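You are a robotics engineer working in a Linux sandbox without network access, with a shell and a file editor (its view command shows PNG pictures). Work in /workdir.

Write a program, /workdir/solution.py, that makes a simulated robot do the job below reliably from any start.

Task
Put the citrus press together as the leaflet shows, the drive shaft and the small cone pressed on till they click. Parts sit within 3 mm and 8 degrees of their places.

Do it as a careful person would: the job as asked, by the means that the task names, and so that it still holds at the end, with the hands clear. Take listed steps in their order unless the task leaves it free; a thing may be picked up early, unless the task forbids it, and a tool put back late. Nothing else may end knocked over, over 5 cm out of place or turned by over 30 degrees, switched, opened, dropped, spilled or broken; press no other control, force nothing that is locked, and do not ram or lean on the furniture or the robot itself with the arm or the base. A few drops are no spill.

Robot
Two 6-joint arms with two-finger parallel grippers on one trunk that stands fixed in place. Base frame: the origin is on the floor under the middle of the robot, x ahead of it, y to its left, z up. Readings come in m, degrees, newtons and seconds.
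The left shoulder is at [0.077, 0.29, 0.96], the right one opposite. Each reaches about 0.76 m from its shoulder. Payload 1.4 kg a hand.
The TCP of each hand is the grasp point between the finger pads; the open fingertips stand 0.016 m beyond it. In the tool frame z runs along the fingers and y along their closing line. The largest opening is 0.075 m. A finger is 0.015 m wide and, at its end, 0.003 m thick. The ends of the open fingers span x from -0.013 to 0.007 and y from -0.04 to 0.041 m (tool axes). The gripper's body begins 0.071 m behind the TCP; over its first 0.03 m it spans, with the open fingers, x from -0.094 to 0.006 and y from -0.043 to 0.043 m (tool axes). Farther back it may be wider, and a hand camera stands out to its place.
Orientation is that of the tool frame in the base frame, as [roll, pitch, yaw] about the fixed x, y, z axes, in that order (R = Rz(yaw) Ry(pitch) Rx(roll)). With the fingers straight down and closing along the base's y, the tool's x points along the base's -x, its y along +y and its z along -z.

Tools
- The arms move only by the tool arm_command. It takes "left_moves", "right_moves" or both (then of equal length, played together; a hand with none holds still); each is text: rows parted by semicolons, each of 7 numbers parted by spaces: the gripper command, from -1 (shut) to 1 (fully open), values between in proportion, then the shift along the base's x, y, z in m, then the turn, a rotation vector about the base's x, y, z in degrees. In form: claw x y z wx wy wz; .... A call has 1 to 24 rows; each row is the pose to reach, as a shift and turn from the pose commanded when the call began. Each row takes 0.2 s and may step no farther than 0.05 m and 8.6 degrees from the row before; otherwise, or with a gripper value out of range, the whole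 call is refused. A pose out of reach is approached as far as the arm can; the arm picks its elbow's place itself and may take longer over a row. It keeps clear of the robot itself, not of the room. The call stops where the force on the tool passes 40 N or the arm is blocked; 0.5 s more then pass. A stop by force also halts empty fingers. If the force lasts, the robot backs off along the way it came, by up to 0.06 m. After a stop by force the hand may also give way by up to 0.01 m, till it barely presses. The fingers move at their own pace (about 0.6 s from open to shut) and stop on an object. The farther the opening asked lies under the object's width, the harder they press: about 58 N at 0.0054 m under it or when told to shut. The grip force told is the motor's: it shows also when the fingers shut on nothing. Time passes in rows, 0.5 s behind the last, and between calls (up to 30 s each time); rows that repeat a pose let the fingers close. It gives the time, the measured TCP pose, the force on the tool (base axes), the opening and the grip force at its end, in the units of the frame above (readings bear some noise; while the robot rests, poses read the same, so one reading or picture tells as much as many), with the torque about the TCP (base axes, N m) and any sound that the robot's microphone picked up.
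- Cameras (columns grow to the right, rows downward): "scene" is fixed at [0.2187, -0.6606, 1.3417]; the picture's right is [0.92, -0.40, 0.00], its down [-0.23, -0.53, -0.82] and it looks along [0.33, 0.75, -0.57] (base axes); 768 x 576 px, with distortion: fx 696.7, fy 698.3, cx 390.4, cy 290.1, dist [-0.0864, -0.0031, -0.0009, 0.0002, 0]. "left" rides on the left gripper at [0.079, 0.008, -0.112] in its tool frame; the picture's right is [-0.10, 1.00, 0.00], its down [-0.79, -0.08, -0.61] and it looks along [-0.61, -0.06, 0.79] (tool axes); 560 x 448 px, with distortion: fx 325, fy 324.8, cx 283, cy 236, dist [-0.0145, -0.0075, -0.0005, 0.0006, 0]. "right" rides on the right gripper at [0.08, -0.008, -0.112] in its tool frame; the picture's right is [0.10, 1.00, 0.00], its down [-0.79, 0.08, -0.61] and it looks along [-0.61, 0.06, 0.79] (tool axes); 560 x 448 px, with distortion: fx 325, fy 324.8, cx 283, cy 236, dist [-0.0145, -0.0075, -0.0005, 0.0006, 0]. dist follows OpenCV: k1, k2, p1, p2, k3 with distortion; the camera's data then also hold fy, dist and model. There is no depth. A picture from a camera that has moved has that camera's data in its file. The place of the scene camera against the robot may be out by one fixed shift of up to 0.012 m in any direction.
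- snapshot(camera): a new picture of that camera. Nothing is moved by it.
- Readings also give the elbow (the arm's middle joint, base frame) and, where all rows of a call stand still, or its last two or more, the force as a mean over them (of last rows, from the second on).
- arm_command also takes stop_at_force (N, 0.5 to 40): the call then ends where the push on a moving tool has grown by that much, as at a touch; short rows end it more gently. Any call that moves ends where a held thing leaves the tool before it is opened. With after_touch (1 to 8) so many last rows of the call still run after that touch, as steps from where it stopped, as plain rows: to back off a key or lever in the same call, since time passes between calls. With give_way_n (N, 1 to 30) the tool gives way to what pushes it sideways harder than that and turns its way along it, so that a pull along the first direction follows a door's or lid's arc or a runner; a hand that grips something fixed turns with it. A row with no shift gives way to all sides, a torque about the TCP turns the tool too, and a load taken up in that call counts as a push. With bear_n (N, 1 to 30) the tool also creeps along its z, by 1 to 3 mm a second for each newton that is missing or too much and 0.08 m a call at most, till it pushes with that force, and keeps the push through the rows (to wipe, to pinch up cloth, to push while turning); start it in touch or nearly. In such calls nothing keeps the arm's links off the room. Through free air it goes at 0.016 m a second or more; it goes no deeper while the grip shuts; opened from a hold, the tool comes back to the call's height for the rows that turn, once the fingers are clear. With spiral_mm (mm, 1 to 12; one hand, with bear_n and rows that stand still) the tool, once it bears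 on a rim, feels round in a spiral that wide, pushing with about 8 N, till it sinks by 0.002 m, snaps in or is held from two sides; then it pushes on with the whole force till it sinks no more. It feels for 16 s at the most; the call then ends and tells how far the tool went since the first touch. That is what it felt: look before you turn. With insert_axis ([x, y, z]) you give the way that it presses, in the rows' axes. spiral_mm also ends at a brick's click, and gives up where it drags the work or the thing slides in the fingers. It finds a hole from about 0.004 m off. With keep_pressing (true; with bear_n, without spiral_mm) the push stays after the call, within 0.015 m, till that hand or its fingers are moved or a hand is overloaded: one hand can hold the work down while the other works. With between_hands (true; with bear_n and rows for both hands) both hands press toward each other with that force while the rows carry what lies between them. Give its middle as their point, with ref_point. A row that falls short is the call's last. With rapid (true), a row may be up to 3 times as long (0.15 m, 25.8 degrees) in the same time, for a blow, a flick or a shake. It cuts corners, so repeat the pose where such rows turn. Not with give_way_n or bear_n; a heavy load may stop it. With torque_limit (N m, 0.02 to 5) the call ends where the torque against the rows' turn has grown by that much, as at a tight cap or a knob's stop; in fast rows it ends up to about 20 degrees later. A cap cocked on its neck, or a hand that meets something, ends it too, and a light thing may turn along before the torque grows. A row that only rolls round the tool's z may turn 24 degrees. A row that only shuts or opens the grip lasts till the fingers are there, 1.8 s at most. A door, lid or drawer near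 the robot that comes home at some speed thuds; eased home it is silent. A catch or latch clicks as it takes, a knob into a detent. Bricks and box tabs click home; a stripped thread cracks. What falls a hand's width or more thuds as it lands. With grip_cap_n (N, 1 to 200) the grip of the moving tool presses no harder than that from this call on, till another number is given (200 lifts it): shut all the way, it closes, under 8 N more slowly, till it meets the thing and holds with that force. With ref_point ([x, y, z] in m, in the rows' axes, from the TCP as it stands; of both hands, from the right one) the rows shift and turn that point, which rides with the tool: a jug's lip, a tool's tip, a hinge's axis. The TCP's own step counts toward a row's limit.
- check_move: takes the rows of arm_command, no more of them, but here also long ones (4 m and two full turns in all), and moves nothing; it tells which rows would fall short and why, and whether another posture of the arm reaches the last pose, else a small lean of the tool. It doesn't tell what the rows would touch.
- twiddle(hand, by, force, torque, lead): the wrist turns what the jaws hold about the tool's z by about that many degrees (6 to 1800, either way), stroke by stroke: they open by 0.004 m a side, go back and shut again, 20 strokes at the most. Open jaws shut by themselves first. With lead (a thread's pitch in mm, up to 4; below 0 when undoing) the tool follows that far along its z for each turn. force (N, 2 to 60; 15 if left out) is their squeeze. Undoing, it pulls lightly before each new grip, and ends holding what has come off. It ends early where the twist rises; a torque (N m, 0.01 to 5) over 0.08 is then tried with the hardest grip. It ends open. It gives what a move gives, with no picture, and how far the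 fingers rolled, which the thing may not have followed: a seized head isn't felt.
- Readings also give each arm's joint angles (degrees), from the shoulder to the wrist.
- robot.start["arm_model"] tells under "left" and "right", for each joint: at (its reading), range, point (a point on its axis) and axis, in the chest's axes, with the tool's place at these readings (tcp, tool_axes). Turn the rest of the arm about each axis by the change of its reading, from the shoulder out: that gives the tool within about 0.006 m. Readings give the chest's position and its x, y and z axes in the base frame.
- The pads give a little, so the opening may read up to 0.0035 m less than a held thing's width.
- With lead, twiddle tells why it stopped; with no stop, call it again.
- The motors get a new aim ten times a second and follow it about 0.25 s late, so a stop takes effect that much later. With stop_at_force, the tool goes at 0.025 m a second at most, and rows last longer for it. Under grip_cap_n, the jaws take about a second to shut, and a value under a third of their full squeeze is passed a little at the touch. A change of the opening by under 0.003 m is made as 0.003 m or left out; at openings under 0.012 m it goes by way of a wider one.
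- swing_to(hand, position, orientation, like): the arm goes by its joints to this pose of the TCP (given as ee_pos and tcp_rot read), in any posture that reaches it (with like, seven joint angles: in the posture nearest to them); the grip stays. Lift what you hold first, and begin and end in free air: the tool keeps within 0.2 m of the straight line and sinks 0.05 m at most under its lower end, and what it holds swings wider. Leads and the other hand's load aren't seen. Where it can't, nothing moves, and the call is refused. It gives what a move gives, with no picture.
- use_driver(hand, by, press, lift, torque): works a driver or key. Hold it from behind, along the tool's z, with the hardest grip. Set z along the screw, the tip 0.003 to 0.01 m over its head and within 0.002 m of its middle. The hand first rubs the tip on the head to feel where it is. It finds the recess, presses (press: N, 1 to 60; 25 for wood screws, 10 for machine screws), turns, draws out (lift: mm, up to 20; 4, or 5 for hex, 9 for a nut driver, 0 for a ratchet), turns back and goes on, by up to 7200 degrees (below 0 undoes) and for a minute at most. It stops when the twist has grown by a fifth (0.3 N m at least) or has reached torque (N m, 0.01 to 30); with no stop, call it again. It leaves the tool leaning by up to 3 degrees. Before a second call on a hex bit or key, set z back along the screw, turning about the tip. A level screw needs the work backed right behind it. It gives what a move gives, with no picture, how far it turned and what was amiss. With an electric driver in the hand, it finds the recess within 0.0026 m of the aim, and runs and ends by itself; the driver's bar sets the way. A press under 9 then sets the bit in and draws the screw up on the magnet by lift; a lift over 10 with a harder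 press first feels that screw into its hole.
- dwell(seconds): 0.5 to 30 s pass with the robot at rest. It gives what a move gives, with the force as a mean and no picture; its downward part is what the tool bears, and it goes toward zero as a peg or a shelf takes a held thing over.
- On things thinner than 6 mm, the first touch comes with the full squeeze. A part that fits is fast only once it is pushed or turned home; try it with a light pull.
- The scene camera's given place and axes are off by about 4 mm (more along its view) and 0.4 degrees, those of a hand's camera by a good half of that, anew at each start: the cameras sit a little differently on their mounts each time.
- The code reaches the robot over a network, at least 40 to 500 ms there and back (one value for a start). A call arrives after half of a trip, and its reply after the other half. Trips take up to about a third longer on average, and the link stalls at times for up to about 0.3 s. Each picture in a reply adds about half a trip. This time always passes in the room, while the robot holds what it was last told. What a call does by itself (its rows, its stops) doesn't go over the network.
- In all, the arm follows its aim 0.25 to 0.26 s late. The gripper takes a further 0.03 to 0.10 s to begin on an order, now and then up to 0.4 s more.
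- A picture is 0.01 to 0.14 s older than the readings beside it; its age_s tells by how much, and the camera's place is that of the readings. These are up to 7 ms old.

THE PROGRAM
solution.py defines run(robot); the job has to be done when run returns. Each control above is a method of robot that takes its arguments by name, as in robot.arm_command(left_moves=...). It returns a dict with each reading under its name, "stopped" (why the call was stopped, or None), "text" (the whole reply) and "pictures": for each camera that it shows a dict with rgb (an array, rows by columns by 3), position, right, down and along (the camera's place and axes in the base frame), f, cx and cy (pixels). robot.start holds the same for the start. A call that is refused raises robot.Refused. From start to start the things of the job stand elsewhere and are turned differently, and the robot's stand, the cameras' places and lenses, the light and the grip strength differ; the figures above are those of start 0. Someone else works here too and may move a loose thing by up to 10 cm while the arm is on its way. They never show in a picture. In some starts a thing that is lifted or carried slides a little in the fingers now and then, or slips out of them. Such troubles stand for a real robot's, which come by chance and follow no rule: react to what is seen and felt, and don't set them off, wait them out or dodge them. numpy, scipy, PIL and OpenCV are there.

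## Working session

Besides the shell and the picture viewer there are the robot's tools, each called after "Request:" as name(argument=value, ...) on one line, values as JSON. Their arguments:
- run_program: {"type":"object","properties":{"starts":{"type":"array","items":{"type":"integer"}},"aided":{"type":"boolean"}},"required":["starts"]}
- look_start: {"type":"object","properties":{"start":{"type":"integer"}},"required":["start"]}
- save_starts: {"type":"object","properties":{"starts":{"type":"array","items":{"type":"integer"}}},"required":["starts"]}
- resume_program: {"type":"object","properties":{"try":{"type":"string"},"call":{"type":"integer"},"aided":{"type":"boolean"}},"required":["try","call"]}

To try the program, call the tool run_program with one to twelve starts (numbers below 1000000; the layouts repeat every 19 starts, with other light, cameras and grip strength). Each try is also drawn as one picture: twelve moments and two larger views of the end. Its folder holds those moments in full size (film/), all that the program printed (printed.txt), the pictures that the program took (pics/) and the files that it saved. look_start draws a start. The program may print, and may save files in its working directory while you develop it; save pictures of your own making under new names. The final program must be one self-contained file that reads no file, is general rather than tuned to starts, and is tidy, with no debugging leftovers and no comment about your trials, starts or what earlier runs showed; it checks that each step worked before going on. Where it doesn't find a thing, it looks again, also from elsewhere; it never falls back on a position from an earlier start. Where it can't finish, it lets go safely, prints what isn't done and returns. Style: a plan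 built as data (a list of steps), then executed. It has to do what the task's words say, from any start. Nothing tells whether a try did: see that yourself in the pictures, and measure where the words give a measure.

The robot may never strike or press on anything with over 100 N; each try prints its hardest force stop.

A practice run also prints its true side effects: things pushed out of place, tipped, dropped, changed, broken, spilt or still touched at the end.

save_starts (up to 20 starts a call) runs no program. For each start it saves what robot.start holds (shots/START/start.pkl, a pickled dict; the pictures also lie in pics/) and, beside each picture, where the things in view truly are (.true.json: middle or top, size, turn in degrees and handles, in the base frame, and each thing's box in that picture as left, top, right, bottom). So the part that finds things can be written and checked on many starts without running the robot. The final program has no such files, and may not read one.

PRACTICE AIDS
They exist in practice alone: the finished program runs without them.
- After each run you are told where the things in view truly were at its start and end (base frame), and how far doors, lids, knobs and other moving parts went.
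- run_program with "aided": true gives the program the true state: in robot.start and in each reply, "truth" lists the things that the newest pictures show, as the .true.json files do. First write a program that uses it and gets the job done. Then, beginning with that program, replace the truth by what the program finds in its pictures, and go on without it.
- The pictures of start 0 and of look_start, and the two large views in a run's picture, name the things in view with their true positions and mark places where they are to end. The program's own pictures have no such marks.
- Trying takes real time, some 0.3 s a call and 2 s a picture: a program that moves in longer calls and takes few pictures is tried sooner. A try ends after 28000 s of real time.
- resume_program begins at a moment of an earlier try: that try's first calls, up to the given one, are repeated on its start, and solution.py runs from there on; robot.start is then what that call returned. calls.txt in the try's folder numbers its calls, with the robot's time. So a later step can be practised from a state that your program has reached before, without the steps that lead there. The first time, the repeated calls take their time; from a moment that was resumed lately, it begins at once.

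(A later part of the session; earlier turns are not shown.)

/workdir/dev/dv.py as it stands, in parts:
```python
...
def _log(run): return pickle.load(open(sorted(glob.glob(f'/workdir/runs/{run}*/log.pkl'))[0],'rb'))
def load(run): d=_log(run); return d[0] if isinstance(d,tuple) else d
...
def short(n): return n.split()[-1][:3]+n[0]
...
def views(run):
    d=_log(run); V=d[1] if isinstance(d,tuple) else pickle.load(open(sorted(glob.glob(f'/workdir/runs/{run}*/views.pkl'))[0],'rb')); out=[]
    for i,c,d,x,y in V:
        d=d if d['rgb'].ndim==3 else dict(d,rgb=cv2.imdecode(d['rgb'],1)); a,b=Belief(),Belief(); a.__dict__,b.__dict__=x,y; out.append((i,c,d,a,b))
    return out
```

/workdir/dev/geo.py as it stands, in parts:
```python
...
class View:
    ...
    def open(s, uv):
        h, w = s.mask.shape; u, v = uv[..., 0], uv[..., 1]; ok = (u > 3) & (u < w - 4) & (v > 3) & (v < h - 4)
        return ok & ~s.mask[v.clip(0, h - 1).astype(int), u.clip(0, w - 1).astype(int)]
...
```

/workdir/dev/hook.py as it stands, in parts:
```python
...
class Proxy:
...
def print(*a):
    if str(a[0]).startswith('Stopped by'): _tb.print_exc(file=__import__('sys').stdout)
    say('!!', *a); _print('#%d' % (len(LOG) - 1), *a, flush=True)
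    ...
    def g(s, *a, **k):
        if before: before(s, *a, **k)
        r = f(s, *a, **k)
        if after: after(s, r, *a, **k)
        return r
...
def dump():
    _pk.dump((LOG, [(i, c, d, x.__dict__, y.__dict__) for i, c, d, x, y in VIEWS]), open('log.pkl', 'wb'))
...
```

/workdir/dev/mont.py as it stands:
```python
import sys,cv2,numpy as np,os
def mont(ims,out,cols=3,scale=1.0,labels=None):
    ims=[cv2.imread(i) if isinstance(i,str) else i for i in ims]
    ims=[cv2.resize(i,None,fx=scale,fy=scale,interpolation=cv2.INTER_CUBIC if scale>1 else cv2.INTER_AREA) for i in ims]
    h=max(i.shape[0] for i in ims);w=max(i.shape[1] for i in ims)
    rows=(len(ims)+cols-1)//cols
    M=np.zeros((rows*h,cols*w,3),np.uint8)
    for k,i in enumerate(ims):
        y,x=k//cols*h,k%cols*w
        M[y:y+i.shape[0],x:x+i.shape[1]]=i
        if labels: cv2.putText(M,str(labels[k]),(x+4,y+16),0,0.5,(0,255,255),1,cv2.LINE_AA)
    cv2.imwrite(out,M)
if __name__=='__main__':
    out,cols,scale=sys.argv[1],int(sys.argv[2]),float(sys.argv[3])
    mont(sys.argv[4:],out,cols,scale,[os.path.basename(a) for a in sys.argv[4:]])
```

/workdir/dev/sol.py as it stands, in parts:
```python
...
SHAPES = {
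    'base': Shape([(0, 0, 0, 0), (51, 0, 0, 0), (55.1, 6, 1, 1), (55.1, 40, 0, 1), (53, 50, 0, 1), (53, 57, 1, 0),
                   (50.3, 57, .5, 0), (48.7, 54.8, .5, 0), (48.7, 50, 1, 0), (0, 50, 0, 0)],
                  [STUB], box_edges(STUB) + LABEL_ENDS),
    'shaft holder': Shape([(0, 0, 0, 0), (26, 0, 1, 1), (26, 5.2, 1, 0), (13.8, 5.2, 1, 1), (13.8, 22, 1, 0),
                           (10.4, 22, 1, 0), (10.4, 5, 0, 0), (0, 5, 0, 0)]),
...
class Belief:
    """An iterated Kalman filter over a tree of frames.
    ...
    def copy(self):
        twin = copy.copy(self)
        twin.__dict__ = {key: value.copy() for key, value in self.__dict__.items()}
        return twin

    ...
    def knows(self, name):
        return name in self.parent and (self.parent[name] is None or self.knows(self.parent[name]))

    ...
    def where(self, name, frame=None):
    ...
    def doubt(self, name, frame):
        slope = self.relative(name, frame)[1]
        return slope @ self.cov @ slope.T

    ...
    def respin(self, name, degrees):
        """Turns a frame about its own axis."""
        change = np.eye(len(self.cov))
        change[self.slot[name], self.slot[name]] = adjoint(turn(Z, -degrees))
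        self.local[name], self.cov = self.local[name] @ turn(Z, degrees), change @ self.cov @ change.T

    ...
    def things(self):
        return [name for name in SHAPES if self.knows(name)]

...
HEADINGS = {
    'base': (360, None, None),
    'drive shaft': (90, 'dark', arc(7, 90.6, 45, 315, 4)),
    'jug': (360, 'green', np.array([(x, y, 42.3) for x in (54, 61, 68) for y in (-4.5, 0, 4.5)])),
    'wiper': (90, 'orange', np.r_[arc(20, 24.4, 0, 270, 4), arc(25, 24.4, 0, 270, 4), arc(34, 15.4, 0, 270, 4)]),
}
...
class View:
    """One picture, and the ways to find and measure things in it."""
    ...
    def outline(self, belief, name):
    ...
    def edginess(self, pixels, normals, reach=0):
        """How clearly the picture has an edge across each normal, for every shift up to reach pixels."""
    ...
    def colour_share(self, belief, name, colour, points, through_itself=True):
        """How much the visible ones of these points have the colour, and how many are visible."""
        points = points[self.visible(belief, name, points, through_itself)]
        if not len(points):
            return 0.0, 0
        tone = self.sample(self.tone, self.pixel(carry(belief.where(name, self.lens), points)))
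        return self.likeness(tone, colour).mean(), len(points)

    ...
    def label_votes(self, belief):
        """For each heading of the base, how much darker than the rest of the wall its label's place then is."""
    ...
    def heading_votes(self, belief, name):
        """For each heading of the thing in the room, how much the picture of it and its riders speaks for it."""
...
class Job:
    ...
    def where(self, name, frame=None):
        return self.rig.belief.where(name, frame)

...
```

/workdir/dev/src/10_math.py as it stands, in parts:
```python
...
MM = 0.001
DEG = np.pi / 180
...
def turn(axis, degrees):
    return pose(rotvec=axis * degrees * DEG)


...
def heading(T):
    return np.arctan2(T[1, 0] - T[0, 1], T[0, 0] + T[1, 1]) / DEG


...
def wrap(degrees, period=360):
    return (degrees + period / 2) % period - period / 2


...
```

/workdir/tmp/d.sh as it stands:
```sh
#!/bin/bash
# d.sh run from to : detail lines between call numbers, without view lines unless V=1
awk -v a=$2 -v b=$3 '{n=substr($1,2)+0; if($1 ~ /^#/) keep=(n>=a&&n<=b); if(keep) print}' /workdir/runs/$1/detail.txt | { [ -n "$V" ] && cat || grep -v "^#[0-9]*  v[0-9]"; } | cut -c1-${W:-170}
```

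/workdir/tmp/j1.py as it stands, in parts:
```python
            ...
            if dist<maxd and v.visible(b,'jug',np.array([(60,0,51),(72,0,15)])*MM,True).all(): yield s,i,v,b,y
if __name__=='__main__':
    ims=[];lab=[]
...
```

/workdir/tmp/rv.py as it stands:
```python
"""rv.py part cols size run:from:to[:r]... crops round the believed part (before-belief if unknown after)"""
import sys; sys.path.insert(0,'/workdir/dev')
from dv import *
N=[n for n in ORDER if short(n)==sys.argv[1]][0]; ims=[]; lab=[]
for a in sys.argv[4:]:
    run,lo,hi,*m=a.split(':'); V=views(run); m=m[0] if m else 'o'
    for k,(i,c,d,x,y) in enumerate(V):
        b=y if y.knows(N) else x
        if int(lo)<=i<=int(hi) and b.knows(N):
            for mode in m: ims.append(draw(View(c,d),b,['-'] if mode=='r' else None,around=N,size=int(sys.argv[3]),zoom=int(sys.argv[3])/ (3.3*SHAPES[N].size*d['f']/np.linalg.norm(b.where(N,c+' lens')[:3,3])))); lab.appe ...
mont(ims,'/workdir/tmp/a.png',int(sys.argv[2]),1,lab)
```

View /workdir/tmp/a.png

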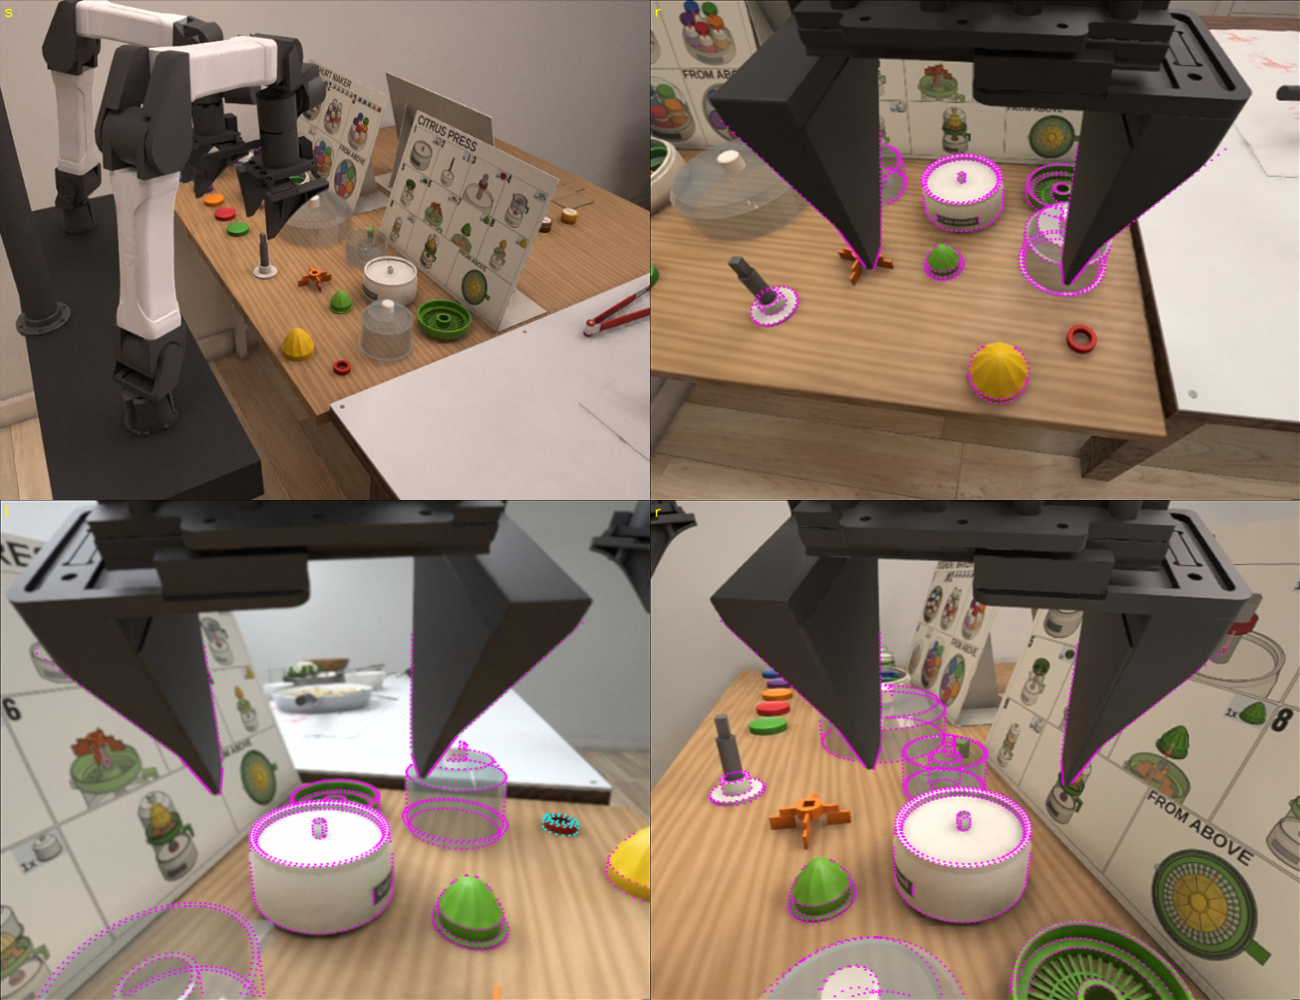

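```bash
cd /workdir/dev; cat > ../tmp/hv.py <<'E'
import sys; sys.path.insert(0,'/workdir/dev')
from dv import *
np.set_printoptions(precision=0, suppress=True, linewidth=250)
run,lo,hi=sys.argv[1],int(sys.argv[2]),int(sys.argv[3]); V=views(run); tot=0
for i,c,d,x,y in V:
    if i>hi or not y.knows('base'): continue
    v=View(c,d); s=''
    if y.parent.get('jug')!='base':
        w=v.heading_votes(y,'base'); tot=tot+w; k=w.argmax(); s='this %d (%.0f, span %.0f) total %d (%.0f)'%(wrap(k*5),w[k],np.ptp(w),wrap(tot.argmax()*5),tot.max())
    if i>=lo: print(i,c[0],'base %.1f sd %.1f'%(heading(y.where('base')),np.sqrt(y.doubt('base',None)[5,5])/DEG),'shaft %.1f'%heading(y.where('drive shaft','base')) if y.parent.get('drive shaft')=='base' else '', 'jug %s %.1f sd %.1f'%(y.parent['jug'],heading(y.where('jug')),np.sqrt(y.doubt('jug',None)[5,5])/DEG) if y.knows('jug') else '',s)
E
python ../tmp/hv.py 019_start86 0 350
```

```text
3 l base -85.0 sd 0.8  jug None 49.9 sd 0.4 this -85 (16, span 37) total -85 (16)
6 r base -86.2 sd 0.7  jug None 49.9 sd 0.4 this -85 (20, span 42) total -85 (36)
9 l base -85.7 sd 0.6  jug None 49.9 sd 0.4 this -85 (19, span 40) total -85 (55)
12 r base -85.9 sd 0.4  jug None 49.9 sd 0.4 this -85 (41, span 47) total -85 (96)
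13 s base -85.9 sd 0.4  jug None 49.9 sd 0.3 this 0 (0, span 0) total -85 (96)
16 l base -85.8 sd 0.4  jug None 49.9 sd 0.3 this -85 (37, span 58) total -85 (133)
19 r base -85.7 sd 0.3  jug None 49.9 sd 0.3 this -85 (3, span 30) total -85 (136)
22 r base -85.6 sd 0.3  jug None 50.0 sd 0.3 this -150 (2, span 2) total -85 (136)
34 r base -85.6 sd 0.3  jug None 50.0 sd 0.3 this 0 (0, span 23) total -85 (136)
37 r base -85.6 sd 0.3  jug None 50.0 sd 0.3 this -85 (16, span 21) total -85 (152)
39 r base -85.6 sd 0.3  jug None 50.0 sd 0.3 this -85 (16, span 20) total -85 (168)
55 r base -85.6 sd 0.6 shaft 90.2 jug None 50.0 sd 0.3 this 80 (16, span 19) total -85 (167)
58 r base -85.7 sd 0.6 shaft 90.2 jug None 49.9 sd 0.3 this 0 (0, span 0) total -85 (167)
61 r base -85.7 sd 0.6 shaft 90.2 jug None 49.9 sd 0.3 this 0 (0, span 0) total -85 (167)
66 r base -85.7 sd 0.6 shaft 90.2 jug None 49.9 sd 0.3 this 0 (0, span 0) total -85 (167)
69 r base -85.7 sd 0.6 shaft 89.8 jug None 49.9 sd 0.2 this 25 (27, span 26) total -85 (172)
71 r base -85.7 sd 0.6 shaft 89.4 jug None 50.0 sd 0.2 this 25 (24, span 22) total -85 (175)
73 l base -85.7 sd 0.6 shaft 89.4 jug None 50.0 sd 0.2 this 40 (12, span 8) total -85 (179)
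96 r base -85.7 sd 0.6 shaft 89.3 jug None 50.0 sd 0.2 this 45 (1, span 4) total -85 (177)
98 l base -85.7 sd 0.6 shaft 89.3 jug None 50.0 sd 0.2 this 90 (4, span 10) total -85 (174)
126 r base -85.7 sd 0.6 shaft 89.4 jug None 50.0 sd 0.2 this 30 (12, span 17) total -85 (175)
131 r base -85.7 sd 0.6 shaft 89.5 jug None 50.0 sd 0.2 this 35 (-0, span 11) total -85 (170)
132 l base -85.7 sd 0.6 shaft 89.5 jug None 50.0 sd 0.2 this 160 (5, span 10) total -85 (168)
135 r base -85.7 sd 0.6 shaft 89.5 jug None 50.0 sd 0.2 this 35 (29, span 17) total -85 (182)
138 r base -85.7 sd 0.6 shaft 89.6 jug None 50.1 sd 0.2 this 35 (20, span 28) total -65 (179)
141 r base -85.7 sd 0.6 shaft 89.6 jug None 50.1 sd 0.2 this 45 (26, span 30) total -65 (194)
143 l base -95.0 sd 6.0 shaft 89.6 jug None 50.1 sd 0.2 this 30 (6, span 7) total -65 (200)
146 r base -85.4 sd 1.0 shaft 89.6 jug None 50.1 sd 0.2 this 85 (23, span 28) total -95 (215)
149 r base -86.3 sd 0.9 shaft 89.6 jug None 50.1 sd 0.2 this 25 (38, span 37) total -65 (251)
152 r base -86.2 sd 0.9 shaft 89.6 jug None 50.1 sd 0.2 this 20 (22, span 33) total -65 (272)
154 r base -84.8 sd 1.0 shaft 89.6 jug None 50.1 sd 0.2 this 45 (35, span 40) total -65 (283)
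155 r base -85.2 sd 0.9 shaft 89.6 jug None 50.1 sd 0.2 this 45 (33, span 40) total -65 (296)
157 l base -65.0 sd 6.1 shaft 89.6 jug None 50.1 sd 0.2 this 10 (9, span 11) total -65 (302)
178 r base -81.6 sd 1.3 shaft 89.6 jug None 50.1 sd 0.2 this 40 (18, span 13) total -65 (317)
180 l base -64.9 sd 1.3 shaft 89.6 jug None 50.1 sd 0.2 this -115 (5, span 9) total -65 (315)
198 r base -64.9 sd 1.4 shaft 89.6 jug None 50.1 sd 0.2 this 85 (19, span 23) total -65 (321)
201 l base -65.3 sd 1.1 shaft 89.6 jug None 50.1 sd 0.2 this -85 (15, span 43) total -65 (326)
203 l base -65.3 sd 1.1 shaft 89.6 jug None 50.6 sd 0.4 this 0 (0, span 0) total -65 (326)
206 l base -65.3 sd 1.1 shaft 89.6 jug None 50.4 sd 0.4 this 0 (0, span 0) total -65 (326)
211 l base -65.3 sd 1.1 shaft 89.6 jug left 50.5 sd 0.4 this 0 (0, span 0) total -65 (326)
213 l base -65.3 sd 1.1 shaft 89.6 jug left 35.4 sd 0.4 this 0 (0, span 0) total -65 (326)
227 l base -65.3 sd 1.1 shaft 89.6 jug None 35.7 sd 0.5 this 0 (0, span 0) total -65 (326)
230 l base -65.3 sd 1.1 shaft 89.6 jug None 35.8 sd 0.5 this 0 (0, span 0) total -65 (326)
237 l base -65.3 sd 1.1 shaft 89.6 jug left 35.7 sd 0.5 this 0 (0, span 0) total -65 (326)
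241 l base -65.3 sd 1.1 shaft 89.6 jug left -65.4 sd 0.3 this 65 (-17, span 4) total -65 (304)
252 l base -65.5 sd 1.0 shaft 89.6 jug left -65.2 sd 0.3 this 105 (57, span 30) total -65 (340)
255 l base -95.0 sd 6.1 shaft 89.6 jug left -65.2 sd 0.3 this 5 (-18, span 5) total -65 (317)
258 l base -95.0 sd 6.1 shaft 89.6 jug left -24.3 sd 0.3 this 85 (1, span 29) total -65 (317)
272 l base -95.0 sd 6.1 shaft 89.6 jug None -24.1 sd 0.5 this 0 (0, span 0) total -65 (317)
275 l base -95.0 sd 6.1 shaft 89.6 jug None -24.6 sd 0.5 this 0 (0, span 0) total -65 (317)
282 l base -95.0 sd 6.1 shaft 89.6 jug left -24.3 sd 0.5 this 0 (0, span 0) total -65 (317)
286 l base -95.2 sd 6.0 shaft 89.6 jug left -95.0 sd 0.4 this 10 (-16, span 8) total -95 (296)
298 l base -95.1 sd 6.0 shaft 89.6 jug left -95.2 sd 0.3 this 100 (56, span 32) total -70 (341)
301 l base -70.0 sd 8.5 shaft 89.6 jug left -95.0 sd 0.3 this 10 (-18, span 6) total -70 (318)
303 l base -70.3 sd 8.4 shaft 89.6 jug left -70.1 sd 0.3 this 60 (-20, span 6) total -70 (296)
315 l base -70.3 sd 8.4 shaft 89.6 jug left -70.5 sd 0.3 this 65 (54, span 29) total -70 (334)
349 l base -70.2 sd 2.8 shaft 89.6 jug base -70.3 sd 0.4 
```

```bash
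cd /workdir/dev; python ../tmp/hv.py 019_start83 0 215; W=200 ../tmp/d.sh 019_start83 100 200 | grep -E "PICK|DONE|WIGG|home|refit|!!"
```

```text
0 l base 157.1 sd 1.1   this -90 (24, span 49) total -90 (24)
0 r base -88.9 sd 0.5  jug None 50.1 sd 0.4 this -90 (25, span 52) total -90 (50)
3 l base -88.5 sd 0.7  jug None 50.0 sd 0.4 this -90 (15, span 36) total -90 (65)
6 r base -89.6 sd 0.7  jug None 49.9 sd 0.4 this -90 (20, span 42) total -90 (85)
9 l base -89.1 sd 0.5  jug None 49.9 sd 0.4 this -90 (32, span 50) total -90 (117)
13 l base -89.1 sd 0.4  jug None 49.8 sd 0.4 this -90 (29, span 37) total -90 (147)
23 l base -89.1 sd 0.4  jug None 49.8 sd 0.4 this -90 (38, span 50) total -90 (184)
25 l base -89.1 sd 0.3  jug None 49.7 sd 0.4 this -125 (14, span 26) total -90 (198)
29 l base -89.1 sd 0.3  jug None 49.7 sd 0.4 this 5 (13, span 22) total -90 (207)
55 l base -89.2 sd 0.6 shaft 178.6 jug None 49.7 sd 0.4 this 110 (15, span 8) total -90 (218)
58 l base -89.2 sd 0.6 shaft 178.7 jug None 49.7 sd 0.3 this 0 (0, span 0) total -90 (218)
63 l base -89.2 sd 0.6 shaft 178.7 jug None 49.7 sd 0.3 this 0 (0, span 0) total -90 (218)
68 l base -89.2 sd 0.6 shaft 178.7 jug None 49.7 sd 0.3 this 0 (0, span 0) total -90 (218)
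72 l base -89.2 sd 0.6 shaft 178.9 jug None 49.7 sd 0.3 this 65 (17, span 24) total -90 (230)
78 l base -89.2 sd 0.6 shaft 178.9 jug None 49.6 sd 0.3 this 30 (15, span 25) total -90 (237)
80 r base -89.2 sd 0.6 shaft 179.0 jug None 49.7 sd 0.3 this 165 (22, span 18) total -90 (251)
92 l base -89.2 sd 0.6 shaft 179.1 jug None 49.7 sd 0.3 this 30 (11, span 13) total -90 (251)
94 r base -89.6 sd 0.5 shaft 179.5 jug None 49.7 sd 0.3 this -65 (9, span 22) total -90 (257)
122 l base -89.6 sd 0.7 shaft 179.5 jug None 49.7 sd 0.3 this 70 (27, span 17) total -90 (276)
125 r base -89.8 sd 0.5 shaft 179.6 jug None 49.6 sd 0.3 this -90 (32, span 47) total -90 (307)
128 l base -89.8 sd 0.5 shaft 179.6 jug None 49.7 sd 0.4 this 0 (0, span 0) total -90 (307)
131 l base -89.9 sd 0.5 shaft 179.6 jug None 49.1 sd 0.4 this 0 (0, span 0) total -90 (307)
135 l base -89.9 sd 0.5 shaft 179.6 jug left 48.9 sd 0.4 this 0 (0, span 0) total -90 (307)
140 l base -89.9 sd 0.5 shaft 179.6 jug left -89.7 sd 0.3 this -80 (-13, span 8) total -90 (291)
152 l base -90.0 sd 0.5 shaft 179.4 jug left -90.2 sd 0.3 this -85 (30, span 51) total -90 (315)
163 l base -90.1 sd 0.6 shaft 179.3 jug base -89.6 sd 0.4 
167 r base -90.1 sd 0.6 shaft 179.3 jug base -89.7 sd 0.4 
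170 r base -90.2 sd 0.6 shaft 179.3 jug base -89.7 sd 0.4 
177 r base -90.2 sd 0.6 shaft 179.3 jug base -89.7 sd 0.4 
180 r base -90.2 sd 0.6 shaft 179.3 jug base -89.5 sd 0.3 
185 r base -90.2 sd 0.6 shaft 179.3 jug base -89.5 sd 0.3 
195 r base -90.1 sd 0.6 shaft 179.2 jug base -89.4 sd 0.3 
207 r base -89.8 sd 0.6 shaft 179.3 jug base -89.2 sd 0.4 
211 l base -89.9 sd 0.6 shaft 179.3 jug base -89.3 sd 0.4 
214 l base -89.9 sd 0.6 shaft 179.3 jug base -89.3 sd 0.4 
#119   home [0.8 2.2 0.5]
#125 DONE rins in base: [-0.4 -0.3 50.7] tilt 0.4 head -165.3 t 261 real 447
#125 PICK jug left cost 2.5 yaw 49 lean 22 stop None
#140   refit dust cover 0.47
#160   home [0.2 0.6 0.3]
#163 DONE jugj in base: [ 0.7 -0.2 49.8] tilt 1.2 head 0.4 t 339 real 562
#163 PICK strainer right cost 1.5 yaw 14 lean 22 stop None
```

```bash
cd /workdir/dev; cat > ../tmp/jv.py <<'E'
import sys; sys.path.insert(0,'/workdir/dev')
from dv import *
run,lo,hi=sys.argv[1],int(sys.argv[2]),int(sys.argv[3]); V=views(run)
A=np.arange(-16,17,1.)
for i,c,d,x,y in V:
    if not lo<=i<=hi or not y.knows('jug'): continue
    v=View(c,d); g=y.copy(); w=[]; n=0
    for a in A:
        g.local['jug']=y.local['jug']@turn(Z,a); o=v.outline(g,'jug')
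        if o is None or not o.on_line.any(): w.append(0); continue
        n=max(n,o.on_line.sum()); w.append((v.edginess(o.pixels[o.on_line],o.normals[o.on_line])-0.3).sum())
    w=np.array(w)
    if n>8: print(i,c[0],y.parent['jug'],'belief %.1f'%heading(y.where('jug')),'n',n,'best %+.0f (%.1f) at0 %.1f'%(A[w.argmax()],w.max(),w[16]))
E
python ../tmp/jv.py 019_start83 120 400; W=200 ../tmp/d.sh 019_start83 160 400 | grep -E "PICK|DONE|WIGG|home|refit|!!|STRAIN|False"
```

```text
125 r None belief 49.6 n 48 best +0 (11.2) at0 11.2
128 l None belief 49.7 n 114 best +0 (39.4) at0 39.4
131 l None belief 49.1 n 142 best +0 (46.1) at0 46.1
135 l left belief 48.9 n 144 best +0 (52.8) at0 52.8
140 l left belief -89.7 n 145 best -7 (77.4) at0 -25.7
152 l left belief -90.2 n 130 best -7 (38.4) at0 -17.8
163 l base belief -89.6 n 91 best -7 (17.2) at0 -4.9
167 r base belief -89.7 n 110 best -8 (22.4) at0 -10.5
170 r base belief -89.7 n 69 best -8 (3.3) at0 -0.1
177 r base belief -89.7 n 117 best -8 (20.7) at0 -11.2
180 r base belief -89.5 n 93 best -8 (16.7) at0 -4.2
185 r base belief -89.5 n 93 best -7 (14.9) at0 -2.0
195 r base belief -89.4 n 109 best -8 (37.1) at0 -1.0
207 r base belief -89.2 n 73 best -7 (15.8) at0 -5.0
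221 l base belief -89.3 n 12 best -12 (1.4) at0 0.0
225 l base belief -89.3 n 9 best -14 (1.2) at0 0.0
260 l base belief -89.1 n 11 best -14 (1.7) at0 0.0
263 l base belief -89.6 n 75 best -7 (24.3) at0 -1.1
266 l base belief -89.9 n 56 best -7 (25.8) at0 4.5
273 l base belief -90.0 n 84 best -7 (29.3) at0 7.3
300 r base belief -90.4 n 72 best -7 (31.0) at0 -1.5
303 r base belief -90.4 n 84 best -6 (33.0) at0 -2.4
307 r base belief -90.4 n 72 best -7 (13.6) at0 -6.3
309 r base belief -90.4 n 94 best -7 (31.1) at0 -10.7
332 r base belief -90.4 n 51 best -7 (16.3) at0 -12.3
336 r base belief -90.4 n 50 best -7 (17.5) at0 -11.6
350 r base belief -90.4 n 48 best -7 (17.1) at0 -11.5
352 r base belief -90.4 n 94 best -6 (30.9) at0 -8.2
357 r base belief -90.4 n 100 best -6 (35.4) at0 -5.4
362 r base belief -90.4 n 90 best -6 (23.1) at0 -7.0
#160   home [0.2 0.6 0.3]
#163 DONE jugj in base: [ 0.7 -0.2 49.8] tilt 1.2 head 0.4 t 339 real 562
#163 PICK strainer right cost 1.5 yaw 14 lean 22 stop None
#204   home [1.5 0.2 0.5]
#207 DONE strs in base: [ 0.3 -0.3 94.8] tilt 0.3 head 104.9 t 418 real 682
#207 PICK wiper left cost 1.6 yaw -37 lean 22 stop None
#257   home [ 0.5 -0.5  0.1]
#260 DONE wipw in base: [  0.1   0.1 100.3] tilt 0.2 head 89.9 t 509 real 833
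#260 PICK small cone left cost 1.8 yaw -74 lean 22 stop None
#294   home [ 1.3 -1.4  0.4]
#297 DONE cons in base: [ -0.    0.2 128.8] tilt 1.6 head 90.3 t 586 real 970
#297 PICK dust cover right cost 7.3 yaw 29 lean 22 stop (array([ 430., -162.]), -15)
#316   home [3.5 0.5 0.7]
#318 PICK large cone right cost 4.3 yaw 29 lean 28 stop None
#347   home [1.7 0.3 0.3]
#350 DONE conl in base: [  0.   -0.8 131.7] tilt 0.3 head -165.3 t 694 real 1134
#350 PICK dust cover right cost 1.7 yaw 14 lean 29 stop None
#390   home [1.4 0.4 0.5]
#393 DONE covd in base: [  0.6  -0.3 111. ] tilt 0.3 head 89.9 t 771 real 1252
#394 !! The citrus press is together.
```

```bash
cd /workdir/dev; cat > ../tmp/sc.py <<'E'
import sys; sys.path.insert(0,'/workdir/dev')
from dv import *
from multiprocessing import Pool
import os
A=np.arange(-30,30.1,1.5)
def one(run):
    out=[]
    for i,c,d,x,y in views(run):
        v=None
        for name in ('jug','wiper','drive shaft','base'):
            if not y.knows(name): continue
            v=v or View(c,d); o=v.outline(y,name)
            if o is None or o.on_line.sum()<10: continue
            g=y.copy(); w=[]
            for a in A:
                g.local[name]=y.local[name]@turn(Z,a); o=v.outline(g,name)
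                w.append(0 if o is None or not o.on_line.any() else (v.edginess(o.pixels[o.on_line],o.normals[o.on_line])-0.3).sum())
            out.append((run,i,c,name,y.parent[name],np.array(w),int(v.outline(y,name).on_line.sum())))
    return out
if __name__=='__main__':
    runs=[os.path.basename(p) for p in sorted(glob.glob('/workdir/runs/01[89]_*'))]
    with Pool(6) as p: R=sum(p.map(one,runs,1),[])
    pickle.dump(R,open('/workdir/tmp/sc.pkl','wb')); print(len(R))
E
nproc; time OMP_NUM_THREADS=1 python ../tmp/sc.py
```

```text
2
2351
real	4m47.599s
user	9m12.383s
sys	0m9.227s
```

```bash
cd /workdir/dev; python - <<'E'
import pickle,numpy as np,collections
R=pickle.load(open('../tmp/sc.pkl','rb')); A=np.arange(-30,30.1,1.5)
G=collections.defaultdict(list)
for run,i,c,name,par,w,n in R: G[name,'hand' if par in('left','right') else str(par)].append((run[-2:],i,c,w,n,par==c))
for k,L in sorted(G.items()):
    best=np.array([A[l[3].argmax()] for l in L]); mx=np.array([l[3].max() for l in L]); z=np.array([l[3][19:22].max() for l in L])
    print(k,len(L),'median max %.0f'%np.median(mx),'|best|<=1.5: %.2f'%np.mean(abs(best)<=1.5))
    print('   alarms:',' '.join('%s#%d%s(%+.0f %.0f/%.0f n%d)'%(l[0],l[1],l[2][0],b,m,zz,l[4]) for l,b,m,zz in zip(L,best,mx,z) if m>8 and m-zz>8 and not (l[0]=='83' and k==('jug','base')))[:1500])
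E
```

```text
('base', 'None') 185 median max 12 |best|<=1.5: 0.79
   alarms: 
('drive shaft', 'None') 6 median max 7 |best|<=1.5: 0.33
   alarms: 82#0r(+30 10/-1 n32)
('drive shaft', 'base') 449 median max 17 |best|<=1.5: 0.55
   alarms: 86#198r(-18 29/7 n69) 86#298l(+30 37/8 n81) 86#315l(+30 28/9 n84) 86#349l(+30 12/-7 n66)
('drive shaft', 'hand') 72 median max 23 |best|<=1.5: 0.83
   alarms: 
('drive shaft', 'shaft holder') 89 median max 21 |best|<=1.5: 0.64
   alarms: 
('jug', 'None') 300 median max 19 |best|<=1.5: 0.97
   alarms: 68#6r(-30 14/-7 n51) 71#0l(+18 16/-2 n47) 76#6r(-18 13/-4 n48)
('jug', 'base') 407 median max 22 |best|<=1.5: 0.77
   alarms: 60#182r(+3 14/-1 n29) 60#193r(+3 20/1 n29) 60#197r(+4 34/16 n93) 60#199r(+4 36/15 n93) 60#214r(+4 36/12 n108) 60#228r(+4 28/7 n71) 60#334r(+4 26/10 n59) 60#337r(+4 28/12 n70) 60#352r(+4 19/8 n32) 68#196r(-28 16/5 n19) 71#539l(+3 39/22 n89) 71#591l(+3 40/27 n112) 79#161r(+3 19/2 n35) 79#169r(+3 15/2 n29) 79#173r(+4 26/10 n93) 79#175r(+3 29/15 n89) 79#196r(+4 32/15 n108) 79#228r(+4 32/17 n67) 79#325r(+3 29/20 n59) 79#328r(+3 34/23 n69) 80#209r(+3 36/26 n102) 80#240r(+4 28/1 n77) 80#255r(+4 27/-0 n75) 84#391r(-3 14/2 n55) 84#412r(-3 21/11 n59) 86#349l(+24 32/4 n109)
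('jug', 'hand') 89 median max 43 |best|<=1.5: 0.90
   alarms: 71#344l(-15 24/14 n56) 83#140l(-6 75/-17 n144) 83#152l(-6 35/24 n92)
('wiper', 'None') 429 median max 56 |best|<=1.5: 0.95
   alarms: 
('wiper', 'base') 254 median max 30 |best|<=1.5: 0.83
   alarms: 84#359r(+4 53/22 n165) 84#361r(+4 70/29 n202) 87#415r(+26 17/9 n41)
('wiper', 'hand') 71 median max 114 |best|<=1.5: 1.00
   alarms: 
```

```bash
cd /workdir/dev; python ../tmp/jv.py 019_start79 110 200; python ../tmp/jv.py 019_start80 120 260; python ../tmp/jv.py 018_start71 315 420;  python ../tmp/rv.py jugj 4 330 019_start79:161:161:ro 019_start79:175:175:ro 019_start80:240:240:ro 018_start71:344:344:ro
```

```text
113 r None belief 50.2 n 66 best +0 (17.0) at0 17.0
116 l None belief 49.9 n 129 best +0 (45.7) at0 45.7
120 l None belief 49.8 n 144 best +0 (61.0) at0 61.0
127 l left belief 49.9 n 151 best +0 (49.9) at0 49.9
132 l left belief -79.4 n 151 best +0 (87.6) at0 87.6
143 l left belief -80.1 n 134 best -1 (44.6) at0 39.4
157 l base belief -84.3 n 98 best -5 (17.7) at0 10.6
161 r base belief -84.3 n 102 best +3 (18.7) at0 -2.5
165 r base belief -84.3 n 70 best +3 (5.4) at0 -0.4
169 r base belief -84.3 n 102 best +3 (15.5) at0 -2.0
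173 r base belief -84.3 n 94 best +4 (29.1) at0 4.6
175 r base belief -84.4 n 94 best +3 (29.3) at0 6.8
196 r base belief -84.4 n 109 best +4 (33.2) at0 2.0
120 r None belief 50.7 n 75 best +0 (26.0) at0 26.0
164 r None belief 50.7 n 67 best +0 (23.3) at0 23.3
169 l None belief 50.6 n 122 best +0 (53.9) at0 53.9
173 l None belief 50.4 n 150 best +0 (60.8) at0 60.8
178 l left belief 50.1 n 157 best +0 (51.0) at0 51.0
182 l left belief -85.9 n 157 best +0 (89.3) at0 89.3
193 l left belief -87.3 n 133 best +0 (43.9) at0 43.9
205 l base belief -90.3 n 98 best +2 (20.9) at0 11.6
209 r base belief -90.5 n 106 best +3 (35.6) at0 -0.5
213 r base belief -90.6 n 61 best -9 (6.1) at0 0.2
217 r base belief -90.5 n 109 best +3 (38.4) at0 3.3
220 r base belief -90.6 n 67 best +1 (8.2) at0 4.8
223 r base belief -90.6 n 72 best +0 (13.2) at0 13.2
240 r base belief -90.6 n 111 best +4 (27.7) at0 0.8
255 r base belief -90.6 n 111 best +4 (26.5) at0 -0.2
257 l base belief -90.6 n 46 best +2 (8.6) at0 2.3
317 l None belief 50.8 n 111 best +0 (31.4) at0 31.4
321 l None belief 50.7 n 138 best +0 (40.5) at0 40.5
327 l left belief 50.9 n 144 best +0 (21.1) at0 21.1
332 l left belief -89.5 n 144 best +0 (30.5) at0 30.5
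344 l left belief -89.7 n 114 best -15 (24.4) at0 14.3
357 l base belief -90.5 n 91 best +0 (26.0) at0 26.0
361 r base belief -90.6 n 112 best +0 (49.3) at0 49.3
364 r base belief -90.6 n 106 best +0 (42.2) at0 42.2
370 r base belief -90.7 n 112 best +0 (50.9) at0 50.9
374 r base belief -90.7 n 71 best +0 (11.2) at0 11.2
377 r base belief -90.7 n 64 best +0 (9.2) at0 9.2
389 r base belief -90.7 n 111 best +0 (33.2) at0 33.2
411 r base belief -90.8 n 49 best +0 (5.0) at0 5.0
```

View /workdir/tmp/a.png

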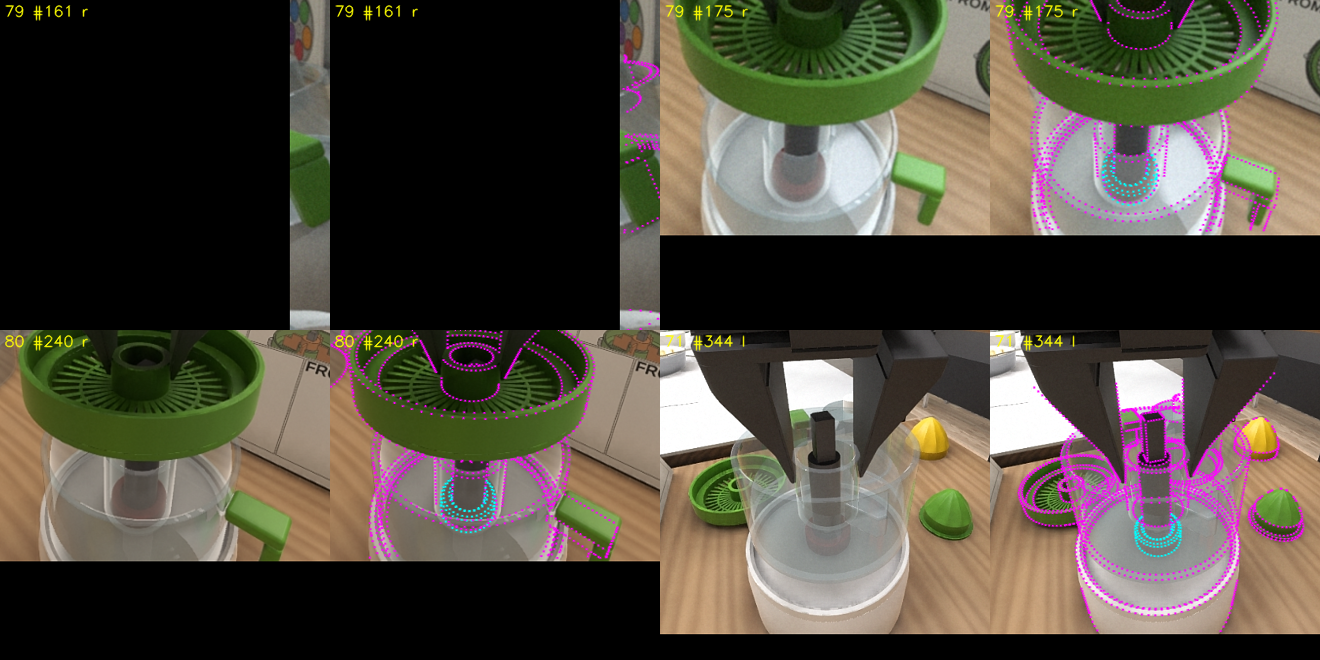

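```bash
cd /workdir/dev; cat > ../tmp/bv.py <<'E'
import sys; sys.path.insert(0,'/workdir/dev')
from dv import *
from multiprocessing import Pool
def one(run):
    tot={}; h0=None
    for i,c,d,x,y in views(run):
        if not y.knows('base') or y.parent.get('jug')=='base' or y.parent.get('drive shaft')!='base': continue
        if h0 is None: h0=heading(y.where('base'))
        y=y.copy(); y.respin('base',wrap(h0-heading(y.where('base'))))
        v=View(c,d); 
        if v.outline(y,'base') is None: continue
        g=y.copy(); E=[];Mk=[];Bs=[]
        for a in np.arange(0,90,5):
            g.local['base']=y.local['base']@turn(Z,a); o=v.outline(g,'drive shaft')
            if o and o.on_line.any():
                e=v.edginess(o.pixels[o.on_line],o.normals[o.on_line])-0.3; sp=HEADINGS['drive shaft'][2]
                s,n=v.colour_share(g,'drive shaft','dark',sp*MM,False); E.append(e.sum()); Mk.append((s-.4)*n/4*len(e)/2 if n else 0)
            else: E.append(0); Mk.append(0)
        k='holding' if c in y.parent.values() and any(y.parent.get(n)==c for n in SHAPES) else 'free'
        t=tot.setdefault(k,[0,0,0]); t[0]=t[0]+np.array(E); t[1]=t[1]+np.array(Mk); t[2]+=1
    return run+''.join('\n   %s n%d edges best %+d (%.0f, at0 %.0f, at45 %.0f) marks best %+d (%.0f, at0 %.0f)'%(k,n,wrap(E.argmax()*5,90),E.max(),E[0],E[9],wrap(Mk.argmax()*5,90),Mk.max(),Mk[0]) for k,(E,Mk,n) in tot.items())
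if __name__=='__main__':
    with Pool(2) as p: print('\n'.join(p.map(one,['019_start86','019_start83','019_start84','019_start79','019_start77','018_start64','018_start71','018_start74'],1)))
E
OMP_NUM_THREADS=1 python ../tmp/bv.py; grep -h SURVEY ../runs/01[789]_*/detail.txt | grep -oE "lead [0-9.]+" | awk '{printf "%d ", $2}'
```

```text
019_start86
   free n9 edges best +5 (62, at0 57, at45 12) marks best -30 (23, at0 8)
   holding n23 edges best +5 (296, at0 288, at45 18) marks best -20 (69, at0 5)
019_start83
   free n5 edges best +0 (63, at0 63, at45 8) marks best -45 (36, at0 20)
   holding n5 edges best +0 (77, at0 77, at45 -35) marks best -45 (-6, at0 -43)
019_start84
   free n7 edges best +0 (34, at0 34, at45 -4) marks best +35 (-1, at0 -10)
   holding n8 edges best -5 (67, at0 55, at45 -12) marks best -5 (20, at0 6)
019_start79
   free n4 edges best +5 (45, at0 45, at45 -5) marks best +25 (8, at0 6)
   holding n5 edges best +0 (110, at0 110, at45 -1) marks best +25 (1, at0 -8)
019_start77
   free n5 edges best +0 (59, at0 59, at45 7) marks best -15 (9, at0 1)
   holding n5 edges best +0 (101, at0 101, at45 -29) marks best -5 (11, at0 -4)
018_start64
   free n11 edges best +0 (93, at0 93, at45 24) marks best -10 (36, at0 31)
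   holding n13 edges best +0 (265, at0 265, at45 -94) marks best +40 (-105, at0 -132)
018_start71
   free n10 edges best +0 (81, at0 81, at45 22) marks best +25 (6, at0 -9)
   holding n12 edges best +0 (261, at0 261, at45 41) marks best -5 (48, at0 25)
018_start74
   free n6 edges best +5 (71, at0 67, at45 7) marks best +30 (6, at0 1)
   holding n6 edges best +0 (90, at0 90, at45 -1) marks best +15 (36, at0 21)
82 53 18 96 60 75 93 42 69 45 74 56 84 82 79 61 81 92 35 72 70 77 9 48 85 48 63 53 73 29 48 60 51 64 44 31 
```

```bash
cd /workdir/dev; python - <<'E'
from dv import *
np.set_printoptions(precision=0, suppress=True, linewidth=260)
for i,c,d,x,y in views('019_start86'):
    if i not in (69,149,252): continue
    v=View(c,d); g=y.copy(); print(i,c,'base',heading(y.where('base')))
    print(' label',v.label_votes(y)[::2])
    for m in ('base','drive shaft'):
        E=[];N=[];Mk=[]
        for a in np.arange(0,90,5)-heading(y.where('base')):
            g.local['base']=y.local['base']@turn(Z,a); o=v.outline(g,m)
            ok=o and o.on_line.any(); E.append((v.edginess(o.pixels[o.on_line],o.normals[o.on_line])-0.3).sum() if ok else 0); N.append(o.on_line.sum() if ok else 0)
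            if m!='base' and ok: s,n=v.colour_share(g,m,'dark',HEADINGS[m][2]*MM,False); Mk.append((s-.4)*n/4*N[-1]/2 if n else 0)
        print(' ',m,np.array(E),np.array(N),np.array(Mk))
E
```

```text
69 right base -85.67879445616136
 label [0. 0. 0. 0. 0. 0. 0. 0. 0. 0. 0. 0. 0. 0. 0. 0. 0. 0. 0. 0. 0. 0. 0. 0. 0. 0. 0. 0. 0. 0. 0. 0. 0. 0. 0. 0.]
  base [0 0 0 0 0 0 0 0 0 0 0 0 0 0 0 0 0 0] [0 0 0 0 0 0 0 0 0 0 0 0 0 0 0 0 0 0] []
  drive shaft [-2.  2.  3. 11. 20. 23. 22. 13.  4. -5. -5. -6. -6. -6. -4. -3. -2.  1.] [69 69 69 69 70 71 69 69 69 69 69 69 69 69 69 69 69 69] [ 3.  3.  3.  3.  4.  4.  4. 12. 11. 11. 12. 12. 11. 11.  9.  7.  6.  6.]
149 right base -86.31076145620497
 label [0. 0. 0. 0. 0. 0. 0. 0. 0. 0. 0. 0. 0. 0. 0. 0. 0. 0. 0. 0. 0. 0. 0. 0. 0. 0. 0. 0. 0. 0. 0. 0. 0. 0. 0. 0.]
  base [0 0 0 0 0 0 0 0 0 0 0 0 0 0 0 0 0 0] [0 0 0 0 0 0 0 0 0 0 0 0 0 0 0 0 0 0] []
  drive shaft [-3. -1.  8. 24. 32. 34. 30. 22. 12. -1. -2. -1.  1.  1.  1.  1.  5.  9.] [78 78 78 78 79 80 79 78 78 78 78 78 78 78 78 78 78 78] [ 4.  4.  4.  4.  4.  4.  3. 11. 11. 11. 12.  9.  7.  5.  4.  4.  4.  4.]
252 left base -65.48163613680559
 label [0. 0. 0. 0. 0. 0. 0. 0. 0. 0. 0. 0. 0. 0. 0. 0. 0. 0. 0. 0. 0. 0. 0. 0. 0. 0. 0. 0. 0. 0. 0. 0. 0. 0. 0. 0.]
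  base [0 0 0 0 0 0 0 0 0 0 0 0 0 0 0 0 0 0] [0 0 0 0 0 0 0 0 0 0 0 0 0 0 0 0 0 0] []
  drive shaft [25. 34. 36. 32. 30.  8. 14. 15. 14. 13. 13. 14. 13. 14. 15. 21. 27. 25.] [84 84 84 84 85 86 85 84 84 84 84 84 84 84 84 84 84 84] [10. 14. 15. 25. 25. 26. 21. 15. 15. 15. 15. 15. 15. 15. 15. 15. 15. 15.]
```

```bash
cd /workdir/dev; python - <<'E'
from dv import *
import os
for p in sorted(glob.glob('/workdir/runs/01[6789]_*')):
    run=os.path.basename(p)
    try: V=_log(run)[1] if False else pickle.load(open(p+'/log.pkl','rb'))[1]
    except Exception as e: continue
    last={}; out=[]
    for i,c,d,x,y in V:
        b=Belief(); b.__dict__=y
        if i<7: continue
        for n in b.things():
            if b.parent[n] is None:
                T=b.where(n); ref=[m for m in b.things() if b.parent[m] is None and m!=n and m in last]
                if n in last and last[n] is not None:
                    dd=T[:2,3]-last[n][:2,3]-np.median([b.where(m)[:2,3]-last[m][:2,3] for m in ref if last[m] is not None] or [np.zeros(2)],axis=0)
                    if np.linalg.norm(dd)>0.008: out.append('#%d %s %.0fmm%s'%(i,short(n),np.linalg.norm(dd)*1000,' turn %.0f'%wrap(heading(T)-heading(last[n]),HEADINGS[n][0]) if n in HEADINGS else ''))
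        for n in b.things(): last[n]=b.where(n) if b.parent[n] is None else None
    if out: print(run,'; '.join(out)[:250])
E
```

```text
016_start32 #43 domy 9mm
016_start33 #56 rins 61mm
016_start36 #140 jugj 94mm turn -20
017_start35 #165 jugj 30mm turn -0
017_start38 #54 rins 51mm; #58 rins 11mm
017_start40 #117 jugj 56mm turn -1
017_start46 #68 wipw 100mm turn 0
017_start50 #339 covd 65mm
017_start65 #83 rins 53mm
018_start61 #82 covd 30mm
018_start68 #114 jugj 68mm turn 34
018_start71 #456 cons 57mm; #460 cons 20mm
019_start81 #144 covd 92mm
019_start82 #113 jugj 30mm turn -0
```

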